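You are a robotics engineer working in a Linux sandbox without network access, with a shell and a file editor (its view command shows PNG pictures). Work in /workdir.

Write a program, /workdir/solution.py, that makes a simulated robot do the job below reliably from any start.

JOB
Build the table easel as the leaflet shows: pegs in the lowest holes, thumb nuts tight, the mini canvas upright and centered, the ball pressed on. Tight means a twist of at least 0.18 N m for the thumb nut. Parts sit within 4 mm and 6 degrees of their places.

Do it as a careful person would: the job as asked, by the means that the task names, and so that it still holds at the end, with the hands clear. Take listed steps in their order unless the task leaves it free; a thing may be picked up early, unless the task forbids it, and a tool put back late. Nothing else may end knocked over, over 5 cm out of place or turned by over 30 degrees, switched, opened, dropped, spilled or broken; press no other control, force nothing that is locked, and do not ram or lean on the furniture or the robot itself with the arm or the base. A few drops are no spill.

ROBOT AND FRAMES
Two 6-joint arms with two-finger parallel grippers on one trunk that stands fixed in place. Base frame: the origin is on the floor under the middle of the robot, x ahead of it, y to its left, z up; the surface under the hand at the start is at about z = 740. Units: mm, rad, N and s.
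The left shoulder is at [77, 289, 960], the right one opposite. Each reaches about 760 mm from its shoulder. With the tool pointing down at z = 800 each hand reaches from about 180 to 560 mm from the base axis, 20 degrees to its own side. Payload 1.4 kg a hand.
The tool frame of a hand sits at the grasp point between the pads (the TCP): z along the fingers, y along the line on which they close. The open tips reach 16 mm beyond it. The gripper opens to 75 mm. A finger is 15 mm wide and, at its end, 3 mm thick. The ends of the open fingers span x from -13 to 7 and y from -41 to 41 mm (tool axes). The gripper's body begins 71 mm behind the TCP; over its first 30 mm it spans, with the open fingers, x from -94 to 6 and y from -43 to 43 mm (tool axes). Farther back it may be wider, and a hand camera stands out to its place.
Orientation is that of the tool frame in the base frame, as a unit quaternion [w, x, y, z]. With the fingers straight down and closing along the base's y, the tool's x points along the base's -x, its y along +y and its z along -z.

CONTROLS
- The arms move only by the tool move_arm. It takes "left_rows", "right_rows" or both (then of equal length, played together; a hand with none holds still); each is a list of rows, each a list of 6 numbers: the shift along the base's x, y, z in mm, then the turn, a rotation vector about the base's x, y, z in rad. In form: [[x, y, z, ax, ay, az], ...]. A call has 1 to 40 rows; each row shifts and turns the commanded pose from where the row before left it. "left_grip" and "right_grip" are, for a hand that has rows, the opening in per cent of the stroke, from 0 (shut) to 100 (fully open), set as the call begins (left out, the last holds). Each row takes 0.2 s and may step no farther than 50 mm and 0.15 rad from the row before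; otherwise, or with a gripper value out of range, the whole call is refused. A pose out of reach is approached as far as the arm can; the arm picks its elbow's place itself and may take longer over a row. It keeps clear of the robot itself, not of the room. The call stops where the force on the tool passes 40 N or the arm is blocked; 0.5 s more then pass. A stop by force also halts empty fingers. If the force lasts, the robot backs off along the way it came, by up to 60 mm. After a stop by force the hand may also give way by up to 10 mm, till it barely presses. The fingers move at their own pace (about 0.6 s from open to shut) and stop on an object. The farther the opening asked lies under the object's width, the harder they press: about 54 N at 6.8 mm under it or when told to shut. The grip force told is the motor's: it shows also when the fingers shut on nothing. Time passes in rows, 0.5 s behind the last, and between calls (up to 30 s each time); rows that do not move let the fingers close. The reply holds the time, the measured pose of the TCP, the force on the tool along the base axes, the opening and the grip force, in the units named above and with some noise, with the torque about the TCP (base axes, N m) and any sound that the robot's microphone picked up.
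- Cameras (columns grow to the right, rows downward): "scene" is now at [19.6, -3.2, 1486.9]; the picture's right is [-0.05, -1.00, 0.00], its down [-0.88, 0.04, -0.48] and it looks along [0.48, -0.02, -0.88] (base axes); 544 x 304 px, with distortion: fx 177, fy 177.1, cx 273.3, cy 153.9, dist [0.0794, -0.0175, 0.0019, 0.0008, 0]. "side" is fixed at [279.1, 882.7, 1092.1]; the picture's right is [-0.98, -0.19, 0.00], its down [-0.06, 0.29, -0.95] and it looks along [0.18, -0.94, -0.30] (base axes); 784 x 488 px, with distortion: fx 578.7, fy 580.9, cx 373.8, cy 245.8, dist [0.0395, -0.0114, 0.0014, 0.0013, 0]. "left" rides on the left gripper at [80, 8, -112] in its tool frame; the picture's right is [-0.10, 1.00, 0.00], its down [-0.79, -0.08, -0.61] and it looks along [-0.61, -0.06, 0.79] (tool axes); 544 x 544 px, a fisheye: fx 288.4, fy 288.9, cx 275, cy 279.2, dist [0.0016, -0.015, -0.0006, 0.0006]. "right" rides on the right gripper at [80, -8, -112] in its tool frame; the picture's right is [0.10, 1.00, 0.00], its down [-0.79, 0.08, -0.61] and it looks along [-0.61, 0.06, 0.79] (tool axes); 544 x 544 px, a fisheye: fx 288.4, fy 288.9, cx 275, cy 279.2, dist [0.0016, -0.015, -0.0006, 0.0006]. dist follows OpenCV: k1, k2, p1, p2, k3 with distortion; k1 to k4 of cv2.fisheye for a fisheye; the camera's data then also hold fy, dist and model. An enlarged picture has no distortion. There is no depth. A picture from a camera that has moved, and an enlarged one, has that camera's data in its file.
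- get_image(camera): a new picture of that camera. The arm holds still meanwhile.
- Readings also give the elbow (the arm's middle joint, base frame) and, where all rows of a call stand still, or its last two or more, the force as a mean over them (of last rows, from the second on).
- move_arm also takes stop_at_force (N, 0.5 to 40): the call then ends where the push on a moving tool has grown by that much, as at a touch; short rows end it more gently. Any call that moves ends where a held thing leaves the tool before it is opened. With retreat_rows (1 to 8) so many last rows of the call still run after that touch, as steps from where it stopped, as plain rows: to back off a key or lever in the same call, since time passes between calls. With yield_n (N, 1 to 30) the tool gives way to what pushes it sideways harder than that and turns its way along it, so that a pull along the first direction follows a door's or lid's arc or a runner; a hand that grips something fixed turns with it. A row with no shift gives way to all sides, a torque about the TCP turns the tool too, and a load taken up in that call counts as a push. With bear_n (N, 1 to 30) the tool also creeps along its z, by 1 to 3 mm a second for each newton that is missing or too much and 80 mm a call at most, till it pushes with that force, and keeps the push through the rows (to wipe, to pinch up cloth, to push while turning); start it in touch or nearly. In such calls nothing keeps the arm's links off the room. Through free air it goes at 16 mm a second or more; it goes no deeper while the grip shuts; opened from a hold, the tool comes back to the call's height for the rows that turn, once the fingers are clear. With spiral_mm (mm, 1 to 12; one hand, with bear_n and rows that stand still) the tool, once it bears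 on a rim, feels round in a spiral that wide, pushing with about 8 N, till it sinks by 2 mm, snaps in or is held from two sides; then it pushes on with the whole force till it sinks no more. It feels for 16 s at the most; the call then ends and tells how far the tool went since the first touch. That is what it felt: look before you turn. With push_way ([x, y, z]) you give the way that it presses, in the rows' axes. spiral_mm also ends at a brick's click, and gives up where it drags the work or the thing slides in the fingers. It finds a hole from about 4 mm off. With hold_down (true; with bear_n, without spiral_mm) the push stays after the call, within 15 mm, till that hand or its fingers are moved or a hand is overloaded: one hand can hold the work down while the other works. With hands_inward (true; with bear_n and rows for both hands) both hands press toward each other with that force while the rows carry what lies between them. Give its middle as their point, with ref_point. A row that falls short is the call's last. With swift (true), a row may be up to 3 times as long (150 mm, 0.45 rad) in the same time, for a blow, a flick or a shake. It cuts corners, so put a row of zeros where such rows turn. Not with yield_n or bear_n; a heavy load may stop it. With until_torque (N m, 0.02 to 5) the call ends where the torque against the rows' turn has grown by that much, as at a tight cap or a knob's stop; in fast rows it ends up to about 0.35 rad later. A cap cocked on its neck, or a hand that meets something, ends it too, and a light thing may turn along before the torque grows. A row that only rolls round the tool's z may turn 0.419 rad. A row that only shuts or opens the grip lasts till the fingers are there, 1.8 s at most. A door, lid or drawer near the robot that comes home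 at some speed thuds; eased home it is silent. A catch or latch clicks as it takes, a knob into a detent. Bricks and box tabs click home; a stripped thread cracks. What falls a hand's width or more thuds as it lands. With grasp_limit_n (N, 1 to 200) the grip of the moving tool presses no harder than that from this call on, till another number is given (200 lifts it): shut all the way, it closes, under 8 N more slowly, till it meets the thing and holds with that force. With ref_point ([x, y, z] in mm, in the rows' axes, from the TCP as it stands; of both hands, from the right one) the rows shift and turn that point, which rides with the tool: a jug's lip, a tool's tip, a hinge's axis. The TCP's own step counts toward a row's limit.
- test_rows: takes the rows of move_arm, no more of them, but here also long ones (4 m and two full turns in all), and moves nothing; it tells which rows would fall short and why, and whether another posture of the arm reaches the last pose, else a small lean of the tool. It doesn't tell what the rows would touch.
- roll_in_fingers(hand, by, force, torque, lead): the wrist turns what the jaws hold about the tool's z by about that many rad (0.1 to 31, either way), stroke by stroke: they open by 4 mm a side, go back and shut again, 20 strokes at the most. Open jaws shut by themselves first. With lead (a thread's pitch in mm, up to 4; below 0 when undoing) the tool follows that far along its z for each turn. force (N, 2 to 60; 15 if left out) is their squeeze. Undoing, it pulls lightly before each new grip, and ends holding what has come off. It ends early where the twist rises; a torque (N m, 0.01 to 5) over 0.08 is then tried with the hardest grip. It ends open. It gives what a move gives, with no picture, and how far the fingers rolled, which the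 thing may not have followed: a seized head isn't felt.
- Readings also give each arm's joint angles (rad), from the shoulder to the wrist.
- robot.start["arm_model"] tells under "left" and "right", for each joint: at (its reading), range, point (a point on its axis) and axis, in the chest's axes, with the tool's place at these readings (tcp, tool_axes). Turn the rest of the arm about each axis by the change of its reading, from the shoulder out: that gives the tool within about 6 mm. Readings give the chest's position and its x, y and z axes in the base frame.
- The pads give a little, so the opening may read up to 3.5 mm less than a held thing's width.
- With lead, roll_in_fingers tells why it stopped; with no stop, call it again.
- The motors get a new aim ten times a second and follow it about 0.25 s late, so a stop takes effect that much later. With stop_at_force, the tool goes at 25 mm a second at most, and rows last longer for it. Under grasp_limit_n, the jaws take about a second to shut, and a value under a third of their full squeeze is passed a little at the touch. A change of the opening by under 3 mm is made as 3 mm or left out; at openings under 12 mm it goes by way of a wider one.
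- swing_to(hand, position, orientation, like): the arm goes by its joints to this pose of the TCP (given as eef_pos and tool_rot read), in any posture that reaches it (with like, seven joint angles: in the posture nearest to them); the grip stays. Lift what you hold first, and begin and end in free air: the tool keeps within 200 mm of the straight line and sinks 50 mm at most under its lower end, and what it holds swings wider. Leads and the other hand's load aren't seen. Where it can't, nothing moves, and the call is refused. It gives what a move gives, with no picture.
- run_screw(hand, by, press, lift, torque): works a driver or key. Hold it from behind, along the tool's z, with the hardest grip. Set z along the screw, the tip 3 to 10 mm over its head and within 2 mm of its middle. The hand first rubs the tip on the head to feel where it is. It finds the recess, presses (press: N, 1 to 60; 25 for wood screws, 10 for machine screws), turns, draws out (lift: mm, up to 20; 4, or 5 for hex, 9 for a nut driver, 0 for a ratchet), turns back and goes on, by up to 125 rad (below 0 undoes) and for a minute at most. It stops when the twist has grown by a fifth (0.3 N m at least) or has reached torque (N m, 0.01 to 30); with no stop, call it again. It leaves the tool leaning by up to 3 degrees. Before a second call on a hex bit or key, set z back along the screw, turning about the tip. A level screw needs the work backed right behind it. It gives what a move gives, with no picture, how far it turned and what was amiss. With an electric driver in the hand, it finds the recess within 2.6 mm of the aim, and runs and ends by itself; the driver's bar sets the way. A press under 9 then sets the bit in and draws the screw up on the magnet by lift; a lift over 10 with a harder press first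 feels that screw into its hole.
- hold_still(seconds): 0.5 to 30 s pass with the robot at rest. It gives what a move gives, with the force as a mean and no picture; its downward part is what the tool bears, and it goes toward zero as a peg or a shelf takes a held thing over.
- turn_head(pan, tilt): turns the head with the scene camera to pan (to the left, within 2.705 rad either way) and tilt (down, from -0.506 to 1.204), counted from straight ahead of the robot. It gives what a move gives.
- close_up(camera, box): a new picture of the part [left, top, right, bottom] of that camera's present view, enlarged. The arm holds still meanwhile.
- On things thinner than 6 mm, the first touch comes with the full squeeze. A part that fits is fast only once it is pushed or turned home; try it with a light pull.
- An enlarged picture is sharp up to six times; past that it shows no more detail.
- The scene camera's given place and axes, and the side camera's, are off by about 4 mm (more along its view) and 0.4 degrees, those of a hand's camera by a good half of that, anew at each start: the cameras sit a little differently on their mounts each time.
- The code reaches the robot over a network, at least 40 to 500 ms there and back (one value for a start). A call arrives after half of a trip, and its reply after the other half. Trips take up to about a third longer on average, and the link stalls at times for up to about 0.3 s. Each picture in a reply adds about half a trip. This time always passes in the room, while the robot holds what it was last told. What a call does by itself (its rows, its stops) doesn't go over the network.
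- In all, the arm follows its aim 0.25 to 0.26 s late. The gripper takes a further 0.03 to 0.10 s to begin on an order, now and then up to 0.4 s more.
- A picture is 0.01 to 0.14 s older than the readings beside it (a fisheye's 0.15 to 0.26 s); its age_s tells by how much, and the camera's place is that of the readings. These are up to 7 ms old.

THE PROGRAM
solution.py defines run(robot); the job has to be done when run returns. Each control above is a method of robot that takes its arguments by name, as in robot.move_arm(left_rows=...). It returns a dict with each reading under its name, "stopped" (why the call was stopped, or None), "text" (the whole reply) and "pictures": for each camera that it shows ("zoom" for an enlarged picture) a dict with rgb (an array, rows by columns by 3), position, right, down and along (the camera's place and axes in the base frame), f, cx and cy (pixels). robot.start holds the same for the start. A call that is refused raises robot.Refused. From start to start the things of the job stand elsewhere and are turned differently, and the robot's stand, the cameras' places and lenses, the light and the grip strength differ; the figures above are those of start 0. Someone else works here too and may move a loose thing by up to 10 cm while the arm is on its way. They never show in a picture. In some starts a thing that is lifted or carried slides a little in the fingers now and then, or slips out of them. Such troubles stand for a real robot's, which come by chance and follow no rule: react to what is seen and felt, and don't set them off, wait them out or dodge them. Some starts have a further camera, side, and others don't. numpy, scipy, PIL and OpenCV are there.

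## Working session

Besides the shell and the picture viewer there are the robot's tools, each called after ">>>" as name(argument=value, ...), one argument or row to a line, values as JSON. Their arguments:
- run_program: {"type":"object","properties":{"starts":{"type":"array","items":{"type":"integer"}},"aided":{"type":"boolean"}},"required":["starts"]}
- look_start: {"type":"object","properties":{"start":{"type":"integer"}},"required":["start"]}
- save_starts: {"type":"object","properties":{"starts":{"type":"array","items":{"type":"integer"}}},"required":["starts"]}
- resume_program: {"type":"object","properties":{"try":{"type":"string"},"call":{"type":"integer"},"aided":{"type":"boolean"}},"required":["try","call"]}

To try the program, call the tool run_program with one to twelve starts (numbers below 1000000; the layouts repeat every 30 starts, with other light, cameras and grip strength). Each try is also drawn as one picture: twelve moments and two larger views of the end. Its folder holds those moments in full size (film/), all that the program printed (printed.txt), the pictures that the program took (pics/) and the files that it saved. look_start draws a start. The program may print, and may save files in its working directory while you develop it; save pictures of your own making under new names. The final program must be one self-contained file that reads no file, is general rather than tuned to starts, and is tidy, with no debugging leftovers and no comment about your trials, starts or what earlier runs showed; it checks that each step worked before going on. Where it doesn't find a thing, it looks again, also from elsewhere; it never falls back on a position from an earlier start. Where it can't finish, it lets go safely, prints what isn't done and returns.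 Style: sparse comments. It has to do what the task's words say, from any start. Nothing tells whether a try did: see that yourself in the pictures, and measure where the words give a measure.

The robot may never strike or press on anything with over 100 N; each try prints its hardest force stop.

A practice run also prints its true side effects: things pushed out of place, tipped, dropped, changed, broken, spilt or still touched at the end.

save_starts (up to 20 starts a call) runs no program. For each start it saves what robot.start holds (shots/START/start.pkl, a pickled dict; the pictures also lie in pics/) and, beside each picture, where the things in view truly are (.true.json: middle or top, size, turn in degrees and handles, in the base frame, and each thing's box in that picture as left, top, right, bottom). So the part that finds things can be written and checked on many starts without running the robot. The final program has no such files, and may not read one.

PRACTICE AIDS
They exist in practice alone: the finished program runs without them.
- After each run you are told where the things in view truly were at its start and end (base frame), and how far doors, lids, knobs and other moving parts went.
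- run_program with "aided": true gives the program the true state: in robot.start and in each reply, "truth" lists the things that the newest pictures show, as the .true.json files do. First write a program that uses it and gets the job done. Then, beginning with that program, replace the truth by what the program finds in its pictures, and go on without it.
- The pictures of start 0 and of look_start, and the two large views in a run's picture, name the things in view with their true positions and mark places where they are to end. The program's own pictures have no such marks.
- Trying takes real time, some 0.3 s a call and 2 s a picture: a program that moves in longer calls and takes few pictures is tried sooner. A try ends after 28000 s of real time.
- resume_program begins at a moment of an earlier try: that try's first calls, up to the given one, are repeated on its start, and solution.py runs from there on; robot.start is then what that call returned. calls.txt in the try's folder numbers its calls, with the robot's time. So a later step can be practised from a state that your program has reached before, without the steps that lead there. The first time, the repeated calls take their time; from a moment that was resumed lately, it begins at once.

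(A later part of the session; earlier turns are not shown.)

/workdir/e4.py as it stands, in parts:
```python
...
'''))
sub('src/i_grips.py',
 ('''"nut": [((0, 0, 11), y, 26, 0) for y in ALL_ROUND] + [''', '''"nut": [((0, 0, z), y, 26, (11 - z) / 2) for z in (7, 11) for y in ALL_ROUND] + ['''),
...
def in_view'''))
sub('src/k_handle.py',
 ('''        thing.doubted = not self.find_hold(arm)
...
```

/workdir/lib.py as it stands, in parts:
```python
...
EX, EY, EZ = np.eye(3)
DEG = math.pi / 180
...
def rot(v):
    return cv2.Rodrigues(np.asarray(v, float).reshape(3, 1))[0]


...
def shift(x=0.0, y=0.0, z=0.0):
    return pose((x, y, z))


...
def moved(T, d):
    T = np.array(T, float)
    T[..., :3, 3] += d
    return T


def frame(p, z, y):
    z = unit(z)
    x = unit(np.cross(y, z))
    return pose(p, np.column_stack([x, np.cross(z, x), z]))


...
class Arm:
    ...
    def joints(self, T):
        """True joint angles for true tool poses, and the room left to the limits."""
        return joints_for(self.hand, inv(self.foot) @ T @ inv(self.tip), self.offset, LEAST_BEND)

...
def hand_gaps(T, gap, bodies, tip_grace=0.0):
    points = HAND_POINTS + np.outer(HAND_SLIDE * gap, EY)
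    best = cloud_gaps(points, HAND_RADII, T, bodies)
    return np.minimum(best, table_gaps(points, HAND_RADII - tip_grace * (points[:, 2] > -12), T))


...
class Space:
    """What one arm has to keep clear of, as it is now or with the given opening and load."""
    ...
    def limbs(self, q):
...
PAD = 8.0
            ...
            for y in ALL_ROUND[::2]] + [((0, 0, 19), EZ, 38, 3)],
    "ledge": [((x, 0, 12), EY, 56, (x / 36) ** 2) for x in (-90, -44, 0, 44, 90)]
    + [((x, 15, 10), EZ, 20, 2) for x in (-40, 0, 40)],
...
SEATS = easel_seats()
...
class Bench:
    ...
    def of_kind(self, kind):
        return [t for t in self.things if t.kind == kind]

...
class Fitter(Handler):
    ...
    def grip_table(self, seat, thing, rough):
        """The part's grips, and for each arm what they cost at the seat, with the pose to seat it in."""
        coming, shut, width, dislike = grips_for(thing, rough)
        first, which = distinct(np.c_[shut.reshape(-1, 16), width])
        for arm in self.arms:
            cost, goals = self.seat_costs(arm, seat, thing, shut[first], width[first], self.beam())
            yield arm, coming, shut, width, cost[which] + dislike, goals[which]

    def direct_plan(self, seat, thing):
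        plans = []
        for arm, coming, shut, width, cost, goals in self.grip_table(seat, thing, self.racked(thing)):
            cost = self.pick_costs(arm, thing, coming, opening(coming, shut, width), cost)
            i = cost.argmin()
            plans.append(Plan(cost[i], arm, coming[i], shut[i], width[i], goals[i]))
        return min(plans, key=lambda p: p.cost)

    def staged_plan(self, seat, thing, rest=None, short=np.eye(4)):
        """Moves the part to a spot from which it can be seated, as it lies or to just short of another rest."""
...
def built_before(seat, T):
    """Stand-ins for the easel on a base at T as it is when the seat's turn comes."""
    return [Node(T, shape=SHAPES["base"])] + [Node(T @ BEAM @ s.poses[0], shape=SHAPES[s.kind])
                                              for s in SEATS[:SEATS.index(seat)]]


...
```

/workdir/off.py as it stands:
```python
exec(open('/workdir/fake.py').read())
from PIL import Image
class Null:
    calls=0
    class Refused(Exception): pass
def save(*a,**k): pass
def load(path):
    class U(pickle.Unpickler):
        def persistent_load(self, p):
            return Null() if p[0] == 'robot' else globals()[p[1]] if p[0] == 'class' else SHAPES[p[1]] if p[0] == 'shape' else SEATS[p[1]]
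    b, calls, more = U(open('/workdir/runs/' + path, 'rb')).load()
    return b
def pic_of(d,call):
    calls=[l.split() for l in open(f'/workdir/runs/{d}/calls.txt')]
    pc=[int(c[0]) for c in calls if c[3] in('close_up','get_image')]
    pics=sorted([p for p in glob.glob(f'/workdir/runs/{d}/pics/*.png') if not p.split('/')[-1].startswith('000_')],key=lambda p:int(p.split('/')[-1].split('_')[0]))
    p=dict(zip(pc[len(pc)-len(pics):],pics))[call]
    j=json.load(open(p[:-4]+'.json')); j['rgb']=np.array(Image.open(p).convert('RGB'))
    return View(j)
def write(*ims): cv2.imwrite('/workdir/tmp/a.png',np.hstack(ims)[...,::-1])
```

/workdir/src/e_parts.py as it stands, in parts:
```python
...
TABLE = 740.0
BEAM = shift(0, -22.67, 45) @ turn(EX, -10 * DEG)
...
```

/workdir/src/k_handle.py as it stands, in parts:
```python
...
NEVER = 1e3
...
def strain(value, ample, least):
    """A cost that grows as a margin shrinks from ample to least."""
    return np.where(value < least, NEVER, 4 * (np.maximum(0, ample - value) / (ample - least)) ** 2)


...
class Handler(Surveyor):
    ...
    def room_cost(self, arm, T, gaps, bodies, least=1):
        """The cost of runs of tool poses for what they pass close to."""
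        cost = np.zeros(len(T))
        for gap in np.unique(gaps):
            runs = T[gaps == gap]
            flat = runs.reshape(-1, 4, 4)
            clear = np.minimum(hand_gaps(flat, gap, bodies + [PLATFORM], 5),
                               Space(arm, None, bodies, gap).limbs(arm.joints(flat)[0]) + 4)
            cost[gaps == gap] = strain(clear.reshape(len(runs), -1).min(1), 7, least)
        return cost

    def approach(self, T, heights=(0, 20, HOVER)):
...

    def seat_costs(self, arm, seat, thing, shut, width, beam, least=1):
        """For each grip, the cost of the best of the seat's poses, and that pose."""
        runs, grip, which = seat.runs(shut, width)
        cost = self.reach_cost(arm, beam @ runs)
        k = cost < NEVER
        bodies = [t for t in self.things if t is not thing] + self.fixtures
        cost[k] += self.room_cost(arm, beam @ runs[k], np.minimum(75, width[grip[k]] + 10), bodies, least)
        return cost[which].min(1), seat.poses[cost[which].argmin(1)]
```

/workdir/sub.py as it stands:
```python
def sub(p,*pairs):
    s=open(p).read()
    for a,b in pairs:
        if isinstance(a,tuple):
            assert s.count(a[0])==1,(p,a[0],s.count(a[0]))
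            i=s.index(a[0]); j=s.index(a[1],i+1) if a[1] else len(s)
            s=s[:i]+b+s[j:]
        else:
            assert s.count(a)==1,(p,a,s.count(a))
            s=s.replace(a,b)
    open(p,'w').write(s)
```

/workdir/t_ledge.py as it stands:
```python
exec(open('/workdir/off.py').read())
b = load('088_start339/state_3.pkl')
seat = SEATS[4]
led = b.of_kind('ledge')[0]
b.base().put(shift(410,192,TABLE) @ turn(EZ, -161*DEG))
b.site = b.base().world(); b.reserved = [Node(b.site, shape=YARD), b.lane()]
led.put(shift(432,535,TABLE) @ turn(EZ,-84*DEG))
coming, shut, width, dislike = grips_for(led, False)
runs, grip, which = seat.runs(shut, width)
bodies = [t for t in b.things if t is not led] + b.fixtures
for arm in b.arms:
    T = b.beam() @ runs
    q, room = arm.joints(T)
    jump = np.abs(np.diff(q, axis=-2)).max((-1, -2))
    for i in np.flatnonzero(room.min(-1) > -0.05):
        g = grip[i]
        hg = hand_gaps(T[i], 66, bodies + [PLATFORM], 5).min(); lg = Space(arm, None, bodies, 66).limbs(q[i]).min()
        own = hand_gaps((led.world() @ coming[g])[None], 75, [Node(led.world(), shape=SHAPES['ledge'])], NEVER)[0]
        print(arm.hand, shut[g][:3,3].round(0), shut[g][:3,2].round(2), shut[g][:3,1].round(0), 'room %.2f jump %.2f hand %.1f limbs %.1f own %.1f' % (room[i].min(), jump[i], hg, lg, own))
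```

```bash
cd /workdir; for s in 2019 2016; do grep -n "SITE\|DIRECT\|STAGED\|TROUBLE" runs/091_start$s/log.txt | cut -c1-170; done; sed -i "s#088_start339/state_3.pkl#091_start2019/state_4.pkl#; /^b.base().put/d; /^b.site/d" t_ledge.py; python t_ledge.py | cut -c1-140 | awk '$(NF-4)>-3'; grep -h "DIRECT ledge" runs/0[78]*/log.txt | awk '{print $3,$4,$5,$6,$7,$8}' | sort -k2 -n | awk '{printf "%s | ", $0}' | cut -c1-3000
```

```text
139:SITE [407. 200. 740.] -165.0 29.65933614760484
151:DIRECT upright left 0.82 [[0.0, -1.0, 0.0, 0.0], [-0.13, 0.0, 0.99, -10.65], [-0.99, -0.0, -0.13, 73.4]]
179:DIRECT upright left 1.11 [[-0.0, 1.0, 0.0, 0.0], [0.26, 0.0, 0.97, -11.01], [0.97, 0.0, -0.26, 74.95]]
207:DIRECT peg left 5.91 [[0.0, 1.0, 0.0, -0.0], [0.0, -0.0, 1.0, -10.96], [1.0, 0.0, -0.0, 3.0]]
208:STAGED False ('left', np.float64(2.8), array([425.24, 405.58, 747.04]))
216:DIRECT peg left 2.06 [[-0.0, 1.0, 0.0, -0.0], [-0.13, -0.0, 0.99, -11.6], [0.99, -0.0, 0.13, 1.47]]
247:DIRECT peg left 1000.0 [[0.0, -1.0, 0.0, -0.0], [0.71, 0.0, 0.71, -10.51], [-0.71, -0.0, 0.71, -7.51]]
248:STAGED False ('right', np.float64(4.18), array([ 534.65, -290.8 ,  747.04]))
251:TROUBLE the peg isn't where it was 
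267:DIRECT peg left 1000.0 [[0.0, -1.0, 0.0, -0.0], [0.71, 0.0, 0.71, -10.51], [-0.71, -0.0, 0.71, -7.51]]
268:STAGED False ('right', np.float64(4.73), array([ 505.2 , -235.33,  747.04]))
276:DIRECT peg right 2.52 [[0.0, 1.0, 0.0, -0.0], [0.0, -0.0, 1.0, -10.96], [1.0, 0.0, -0.0, 3.0]]
320:DIRECT ledge left 4.03 [[0.87, 0.0, -0.5, 4.0], [0.0, -1.0, 0.0, 0.0], [-0.5, -0.0, -0.87, 18.93]]
321:STAGED False ('left', np.float64(4.16), array([467.9 , 530.99, 740.  ]))
140:SITE [462.5 150.  740. ] 29.999999999999996 33.43623518462478
143:TROUBLE the ledge isn't where it was 
191:DIRECT upright left 1.66 [[0.0, -1.0, 0.0, 0.0], [-0.5, 0.0, 0.87, -10.86], [-0.87, -0.0, -0.5, 78.27]]
219:DIRECT upright left 1.39 [[0.0, -1.0, 0.0, 0.0], [-0.38, 0.0, 0.92, -11.08], [-0.92, -0.0, -0.38, 76.59]]
267:DIRECT peg left 2.06 [[-0.0, 1.0, 0.0, -0.0], [-0.13, -0.0, 0.99, -11.6], [0.99, -0.0, 0.13, 1.47]]
300:DIRECT peg right 2.99 [[-0.0, 1.0, 0.0, -0.0], [-0.26, -0.0, 0.97, -11.96], [0.97, -0.0, 0.26, -0.21]]
329:DIRECT ledge right 11.96 [[-0.71, 0.0, 0.71, -95.66], [0.0, 1.0, 0.0, 0.0], [-0.71, 0.0, -0.71, 17.66]]
330:STAGED False ('right', np.float64(5.11), array([525.63, -14.82, 740.  ]))
338:DIRECT ledge left 3.22 [[-0.87, 0.0, 0.5, -4.0], [0.0, 1.0, 0.0, 0.0], [-0.5, 0.0, -0.87, 18.93]]
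left [-38.   0.  18.] [-0.71  0.   -0.71] [ 0. -1. -0.] room 0.87 jump 0.11 hand -1.8 limbs 2.4 own -0.2
left [ 4.  0. 19.] [-0.5   0.   -0.87] [ 0. -1. -0.] room 0.48 jump 0.11 hand 1.4 limbs 20.3 own 9.8
left [ 3.  0. 19.] [-0.38  0.   -0.92] [ 0. -1. -0.] room 0.32 jump 0.11 hand -0.7 limbs 31.3 own 9.8
right 1.41 [[-0.87, 0.0, 0.5, -4.0], | right 1.53 [[-0.87, 0.0, 0.5, -4.0], | right 1.85 [[0.87, 0.0, -0.5, 4.0], | right 1.85 [[0.87, 0.0, -0.5, 4.0], | right 2.0 [[0.87, 0.0, -0.5, 4.0], | left 2.18 [[0.87, 0.0, -0.5, 4.0], | right 2.19 [[-0.87, 0.0, 0.5, -4.0], | right 2.22 [[0.87, 0.0, -0.5, 4.0], | right 2.27 [[0.87, 0.0, -0.5, 4.0], | right 2.3 [[0.87, 0.0, -0.5, 4.0], | left 2.41 [[0.87, 0.0, -0.5, 4.0], | right 2.42 [[-1.0, 0.0, -0.0, -44.0], | right 2.42 [[-1.0, 0.0, 0.0, -44.0], | right 2.42 [[-1.0, 0.0, 0.0, -44.0], | right 2.44 [[-1.0, 0.0, 0.0, -44.0], | right 2.65 [[0.87, 0.0, -0.5, 4.0], | right 2.68 [[1.0, 0.0, 0.0, 44.0], | right 2.7 [[1.0, 0.0, 0.0, 44.0], | right 2.74 [[0.87, 0.0, -0.5, 4.0], | right 2.78 [[-0.87, 0.0, 0.5, -4.0], | right 2.83 [[1.0, 0.0, 0.0, 44.0], | right 2.85 [[-1.0, 0.0, 0.0, -44.0], | left 2.88 [[0.87, 0.0, -0.5, 4.0], | right 2.88 [[-0.87, 0.0, 0.5, -4.0], | right 2.89 [[1.0, 0.0, 0.0, 44.0], | left 2.91 [[-0.87, 0.0, 0.5, -4.0], | right 2.95 [[-1.0, 0.0, 0.0, -44.0], | right 2.97 [[1.0, 0.0, 0.0, 44.0], | right 3.02 [[1.0, 0.0, 0.0, 44.0], | right 3.16 [[1.0, 0.0, 0.0, 44.0], | right 3.18 [[1.0, 0.0, 0.0, 44.0], | left 3.19 [[0.87, 0.0, -0.5, 4.0], | right 3.24 [[1.0, 0.0, 0.0, 44.0], | left 3.26 [[0.87, 0.0, -0.5, 4.0], | right 3.28 [[0.87, 0.0, -0.5, 4.0], | left 3.29 [[0.87, 0.0, -0.5, 4.0], | left 3.32 [[0.87, 0.0, -0.5, 4.0], | right 3.44 [[1.0, 0.0, 0.0, 44.0], | right 3.46 [[1.0, 0.0, 0.0, 44.0], | left 3.51 [[0.87, 0.0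, -0.5, 4.0], | right 3.51 [[0.87, 0.0, -0.5, 4.0], | left 3.61 [[0.87, 0.0, -0.5, 4.0], | right 3.63 [[1.0, 0.0, 0.0, 44.0], | left 3.68 [[0.87, 0.0, -0.5, 4.0], | left 3.68 [[0.87, 0.0, -0.5, 4.0], | right 3.82 [[-0.87, 0.0, 0.5, -4.0], | left 4.11 [[1.0, 0.0, 0.0, 44.0], | right 4.6 [[1.0, 0.0, 0.0, 44.0], | right 5.28 [[1.0, 0.0, -0.0, 44.0], | right 6.08 [[-1.0, 0.0, 0.0, -44.0], | right 6.68 [[-0.92, 0.0, -0.38, 93.06], | right 7.72 [[-0.92, 0.0, -0.38, 93.06], | right 8.96 [[0.71, 0.0, -0.71, 95.66], | right 9.78 [[-0.71, 0.0, 0.71, -95.66], | right 10.89 [[-0.71, 0.0, 0.71, -95.66], | left 11.19 [[-0.71, 0.0, 0.71, -95.66], | left 1000.0 [[-0.71, 0.0, 0.71, -95.66], | left 1000.0 [[-0.71, 0.0, 0.71, -95.66], | left 1000.0 [[-0.71, 0.0, 0.71, -95.66], | left 1000.0 [[-0.71, 0.0, 0.71, -95.66], | left 1000.0 [[-0.71, 0.0, 0.71, -95.66], | left 1000.0 [[-0.71, 0.0, 0.71, -95.66], | left 1000.0 [[-0.71, 0.0, 0.71, -95.66], | left 1000.0 [[-0.71, 0.0, 0.71, -95.66], | left 1000.0 [[-0.71, 0.0, 0.71, -95.66], | left 1000.0 [[-0.71, 0.0, 0.71, -95.66], | left 1000.0 [[-0.71, 0.0, 0.71, -95.66], | left 1000.0 [[-0.71, 0.0, 0.71, -95.66], | left 1000.0 [[-0.71, 0.0, 0.71, -95.66], | 
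```

```bash
cd /workdir && cat > t_scan.py <<'E'
exec(open('/workdir/off.py').read())
seat = SEATS[4]; on = shift(0,0,TABLE)
bodies = built_before(seat, on)
for k in (-1,):
    print('k', k, '   ', *[f'{p:5.1f}' for p in np.arange(-12, 13) * 3.75])
    for x in np.arange(-52, 53, 4):
        row = []
        for p in np.arange(-12, 13) * 3.75:
            G = frame((x,0,12), rot(EY*p*DEG) @ -EZ, k*EY) @ shift(z=-PAD)
            T = np.array([on @ BEAM @ moved(seat.poses[0], EZ*s) @ G for s in np.arange(0, seat.travel+9, 5)])
            row.append(hand_gaps(T, 66, bodies, 5).min())
        print(f'{x:7.0f}', *[f'{v:5.1f}' if v > -3 else '    .' for v in row])
E
python t_scan.py; sed -n 70,86p src/e_parts.py
```

```text
k -1     -45.0 -41.2 -37.5 -33.8 -30.0 -26.2 -22.5 -18.8 -15.0 -11.2  -7.5  -3.8   0.0   3.8   7.5  11.2  15.0  18.8  22.5  26.2  30.0  33.8  37.5  41.2  45.0
    -52   9.5  10.3  10.6   9.2   5.3   1.2     .     .     .     .     .     .     .     .     .     .     .     .     .     .     .     .     .     .     .
    -48  10.2  10.9   9.0   5.2   1.3  -2.8     .     .     .     .     .     .     .     .     .     .     .     .     .     .     .     .     .     .     .
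    -44  10.5   8.7   5.0   1.2  -2.7     .     .     .     .     .     .     .     .     .     .     .     .     .     .     .     .     .     .     .  -3.0
    -40   8.1   4.7   1.0  -2.8     .     .     .     .     .     .     .     .     .     .     .     .     .     .     .     .     .     .     .     .  -3.0
    -36   4.1   0.7  -3.0     .     .     .     .     .     .     .     .     .     .     .     .     .     .     .     .     .     .     .     .  -1.6  -3.0
    -32   0.1     .     .     .     .     .     .     .     .     .     .     .     .     .     .     .     .     .     .     .     .     .     .  -1.6  -3.0
    -28     .     .     .     .     .     .     .     .     .     .     .     .     .     .     .     .     .     .     .     .     .     .  -0.7  -1.6  -3.0
    -24     .     .     .     .     .     .     .     .     .     .     .     .     .     .     .     .     .     .     .     .     .     .  -0.7  -1.3  -2.0
    -20     .     .     .     .     .     .     .     .     .     .     .     .     .     .     .     .     .     .     .     .     .   0.0   1.4  -1.3     .
    -16     .     .     .     .     .     .     .     .     .     .     .     .     .     .     .     .     .     .     .     .  -3.0   2.0   1.4  -2.2     .
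    -12     .     .     .     .     .     .     .     .     .     .     .     .     .     .     .     .     .     .     .     .   0.9   3.6   0.6  -2.2     .
     -8     .     .     .     .     .     .     .     .     .     .     .     .     .     .     .     .     .     .     .  -1.9   2.9   1.4   0.3     .     .
     -4     .     .     .     .     .     .     .     .     .     .     .     .     .     .     .     .     .     .     .   1.9   3.9   0.4  -3.0     .     .
      0     .     .     .     .     .     .     .     .     .     .     .     .     .     .     .     .     .     .  -0.7   3.1   1.3  -2.2     .     .     .
      4     .     .     .     .     .     .     .     .     .     .     .     .     .     .     .     .     .     .   2.2   3.7  -1.2     .     .     .     .
      8     .     .     .     .     .     .     .     .     .     .     .     .     .     .     .     .     .   0.8   3.3  -0.0     .     .     .     .     .
     12     .     .     .     .     .     .     .     .     .     .     .     .     .     .     .     .  -1.8   2.3   1.3     .     .     .     .     .     .
     16     .     .     .     .     .     .     .     .     .     .     .     .     .     .     .     .  -0.0   2.9  -2.7     .     .     .     .     .     .
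     20     .     .     .     .     .     .     .     .     .     .     .     .     .     .     .     .   2.3  -1.0     .     .     .     .     .     .     .
     24     .     .     .     .     .     .     .     .     .     .     .     .     .     .     .  -0.2   1.2     .     .     .     .     .     .     .     .
     28     .     .     .     .     .     .     .     .     .     .     .     .     .     .  -2.0   3.4  -2.6     .     .     .     .     .     .     .     .
     32     .     .     .     .     .     .     .     .     .     .     .     .     .     .   1.9  -0.4     .     .     .     .     .     .     .     .     .
     36     .     .     .     .     .     .     .     .     .     .     .     .     .   0.8   1.3     .     .     .     .     .     .     .     .     .     .
     40     .     .     .     .     .     .     .     .     .     .     .     .   0.0   2.6  -2.7     .     .     .     .     .     .     .     .     .     .
     44     .     .     .     .     .     .     .     .     .     .     .  -1.8   4.0  -1.4     .     .     .     .     .     .     .     .     .     .     .
     48     .     .     .     .     .     .     .     .     .     .  -2.0   2.2   0.0     .     .     .     .     .     .     .     .     .     .     .     .
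     52     .     .     .     .     .     .     .     .     .  -2.3   0.9   0.6     .     .     .     .     .     .     .     .     .     .     .     .     .
def hand_cloud():
    """Balls that cover the gripper: centres, their shift per mm of opening, and radii."""
    body = Shape(BLACK).box((-90, 2), (-40, 40), (-83, -62)).box((-87, -77), (-7, 7), (-105, -83))
    body.lathe([(25, -185), (25, -83)], T=shift(-44)).box((-20, 80), (-5, 5), (-123, -121))
    body.box((79, 95), (-14, 14), (-126, -108))
    pieces = [(body.done().cloud(14), 0, 7)]
    for k in (-1, 1):
        whole = finger_shape(0, [k]).cloud(12)
        pieces += [(finger_shape(0, [k], 1).cloud(6), k, 0), (whole[whole[:, 2] < -12], k, 1.5)]
    return (np.vstack([p for p, _, _ in pieces]), np.concatenate([np.full(len(p), k / 2) for p, k, _ in pieces]),
            np.concatenate([np.full(len(p), float(r)) for p, _, r in pieces]))


SHAPES = kit_shapes()
CLOUDS = {name: s.cloud(max(7.0, s.radius / 9)) for name, s in SHAPES.items()}
HAND_BODY = Shape(BLACK).box((-98, 7), (-45, 45), (-90, -57)).lathe([(31, -230), (31, -90)], n=8, T=shift(-44)).done()
HAND_POINTS, HAND_SLIDE, HAND_RADII = hand_cloud()
```

```bash
cd /workdir && python - <<'E'
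from sub import sub
sub('src/i_grips.py', ("""    "ledge": [((x, 0, 12), EY, 56, (x / 36) ** 2) for x in (-90, -44, 0, 44, 90)]""",
 """    "ledge": [((k * x, 0, 12), EY, 56, (x / 36) ** 2) for x in (3, 7, 22, 34, 44, 90) for k in (-1, 1)]"""))
sub('src/k_handle.py',
 ('''        """The cost of runs of tool poses for what they pass close to."""''',
  '''        """The cost of runs of tool poses for what they pass close to; less than 1 mm of room is a last resort."""'''),
 ("""                               Space(arm, None, bodies, gap).limbs(arm.joints(flat)[0]) + 4)
            cost[gaps == gap] = strain(clear.reshape(len(runs), -1).min(1), 7, least)
""", """                               Space(arm, None, bodies, gap).limbs(arm.joints(flat)[0]) + 4)
            clear = clear.reshape(len(runs), -1).min(1)
            cost[gaps == gap] = np.minimum(strain(clear, 7, 1), 6 + strain(clear, 7, least))
"""),
 ("def seat_costs(self, arm, seat, thing, shut, width, beam, least=1):", "def seat_costs(self, arm, seat, thing, shut, width, beam, least=-1.5):"))
E
grep -n "room_cost(.*least\|room_cost(.*, -\?[0-9.]*)$\|seat_costs(" src/*.py; head -3 lib.py; cp lib.py tmp/lib_old.py; (cat head.txt 2>/dev/null >/dev/null; cat src/[a-y]_*.py) > tmp/lib_new.py; diff <(head -30 tmp/lib_new.py) <(head -30 lib.py) | head -5; cp tmp/lib_new.py lib.py
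cat > t_ledge2.py <<'E'
exec(open('/workdir/off.py').read())
seat = SEATS[4]
for p in ('091_start2019/state_4.pkl', '091_start2016/state_4.pkl', '088_start339/state_4.pkl', '088_start340/state_4.pkl', '088_start341/state_4.pkl', '088_start342/state_4.pkl'):
    b = load(p); led = b.of_kind('ledge')[0]
    t = time.time()
    for arm, coming, shut, width, cost, goals in b.grip_table(seat, led, False):
        k = np.argsort(cost)[:(cost < NEVER).sum()][:7]
        print(p, arm.hand, [(round(cost[i], 1), round((shut[i] @ shift(z=PAD))[0, 3]), round(math.degrees(math.asin(shut[i][0, 2])))) for i in k])
    d = b.direct_plan(seat, led); t1 = time.time(); s = b.staged_plan(seat, led)
    print('   direct', d.arm.hand, round(d.cost, 2), 'staged', s and round(s.cost, 2), round(t1 - t, 1), round(time.time() - t1, 1))
E
python t_ledge2.py | sed 's/np.float64//g'; ls t_*.py x*.py | tr '\n' ' '
```

```text
src/k_handle.py:40:    def room_cost(self, arm, T, gaps, bodies, least=1):
src/k_handle.py:385:    def seat_costs(self, arm, seat, thing, shut, width, beam, least=-1.5):
src/k_handle.py:391:        cost[k] += self.room_cost(arm, beam @ runs[k], np.minimum(75, width[grip[k]] + 10), bodies, least)
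src/l_mate.py:299:            cost, goals = self.seat_costs(arm, seat, thing, shut[first], width[first], self.beam())
src/n_build.py:31:            cost, P = self.seat_costs(arm, seat, thing, inv(thing.local())[None], np.array([arm.gap]),
import copy
import math
from functools import partial
091_start2019/state_4.pkl left [((0.7), -7, -30), ((0.9), 7, -22), ((1.3), -3, -30), ((2.9), 3, -22), ((4.2), 22, -15), ((4.3), -22, -38), ((7.2), 34, -8)]
091_start2019/state_4.pkl right []
   direct left 0.74 staged 0.88 0.2 1.2
091_start2016/state_4.pkl left [((0.7), -7, 22), ((1.4), 7, 30), ((1.6), -22, 15), ((2.3), -34, 8), ((2.4), 3, 30), ((2.6), -3, 22), ((2.9), -44, 0)]
091_start2016/state_4.pkl right [((10.9), -90, 45)]
   direct right 11.96 staged 2.71 0.3 1.6
088_start339/state_4.pkl left [((0.6), -7, -30), ((0.7), 7, -22), ((0.8), -3, -30), ((2.1), 3, -22), ((2.5), 22, -15), ((3.8), -22, -38), ((5.2), 34, -8)]
088_start339/state_4.pkl right [((0.6), -7, -30), ((0.8), -3, -30), ((3.3), 7, -22), ((3.8), -22, -38), ((5.5), 3, -22), ((7.8), 90, -22), ((8.5), 90, -15)]
   direct right 0.6 staged 0.74 0.3 1.0
088_start340/state_4.pkl left [((0.7), -7, -30), ((0.8), 7, -22), ((1.0), -3, -30), ((2.9), 3, -22), ((3.2), 22, -15), ((4.1), -22, -38), ((4.8), 34, -8)]
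088_start340/state_4.pkl right [((0.7), -7, -30), ((0.8), 7, -22), ((1.0), -3, -30), ((2.9), 3, -22), ((3.2), 22, -15), ((3.4), 34, -8), ((3.5), 44, 0)]
   direct left 0.74 staged 0.75 0.4 1.5
088_start341/state_4.pkl left [((0.7), -7, -30), ((0.8), 7, -22), ((1.0), -3, -30), ((2.9), 3, -22), ((3.3), 22, -15), ((3.4), 34, -8), ((4.1), -22, -38)]
088_start341/state_4.pkl right [((0.7), -7, -30), ((0.8), 7, -22), ((1.0), -3, -30), ((2.9), 3, -22), ((3.2), 44, 0), ((3.3), 22, -15), ((3.4), 34, -8)]
   direct right 0.74 staged 0.75 0.5 1.4
088_start342/state_4.pkl left [((0.7), -7, -30), ((0.8), 7, -22), ((0.8), -3, -30), ((2.9), 22, -15), ((2.9), 3, -22), ((3.9), -22, -38), ((5.0), 34, -8)]
088_start342/state_4.pkl right [((0.7), -7, -30), ((0.8), 7, -22), ((0.8), -3, -30), ((2.8), 44, 0), ((2.9), 22, -15), ((2.9), 3, -22), ((3.0), 34, -8)]
   direct right 1.02 staged 0.75 0.5 1.1
t_ball.py t_can2.py t_canvas.py t_col.py t_col2.py t_col3.py t_det.py t_drag.py t_err0.py t_err1.py t_err2.py t_err3.py t_far.py t_fing.py t_fl.py t_geo.py t_grip.py t_grip2.py t_hold.py t_kin.py t_lag.py t_lean.py t_ledge.py t_ledge2.py t_mem.py t_mos.py t_pick.py t_pitch.py t_q.py t_rail.py t_reach.py t_replay.py t_rew.py t_scan.py t_site.py t_small.py t_surv.py t_tmp.py t_tumble.py t_view.py x1.py x10.py x11.py x12.py x13.py x14.py x15.py x16.py x17.py x18.py x19.py x2.py x20.py x21.py x22.py x23.py x24.py x25.py x26.py x27.py x28.py x29.py x3.py x30.py x4.py x5.py x6.py x7.py x8.py x9.py xall.py xg.py xled.py xprep.py xr.py 
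```

```bash
cd /workdir && python final.py solution.py && cp solution.py old/final_4.py && diff old/final_3.py solution.py; ls runs | grep -c "start30[0-2][0-9]"
```

```text
undefined set()
unused globals [] ['numpy']
unused attrs set()
3069 lines
1032c1032
<     "ledge": [((x, 0, 12), EY, 56, (x / 36) ** 2) for x in (-90, -44, 0, 44, 90)]
---
>     "ledge": [((k * x, 0, 12), EY, 56, (x / 36) ** 2) for x in (3, 7, 22, 34, 44, 90) for k in (-1, 1)]
1835c1835
<         """The cost of runs of tool poses for what they pass close to."""
---
>         """The cost of runs of tool poses for what they pass close to; less than 1 mm of room is a last resort."""
1842c1842,1843
<             cost[gaps == gap] = strain(clear.reshape(len(runs), -1).min(1), 7, least)
---
>             clear = clear.reshape(len(runs), -1).min(1)
>             cost[gaps == gap] = np.minimum(strain(clear, 7, 1), 6 + strain(clear, 7, least))
2168c2169
<     def seat_costs(self, arm, seat, thing, shut, width, beam, least=1):
---
>     def seat_costs(self, arm, seat, thing, shut, width, beam, least=-1.5):
0
```

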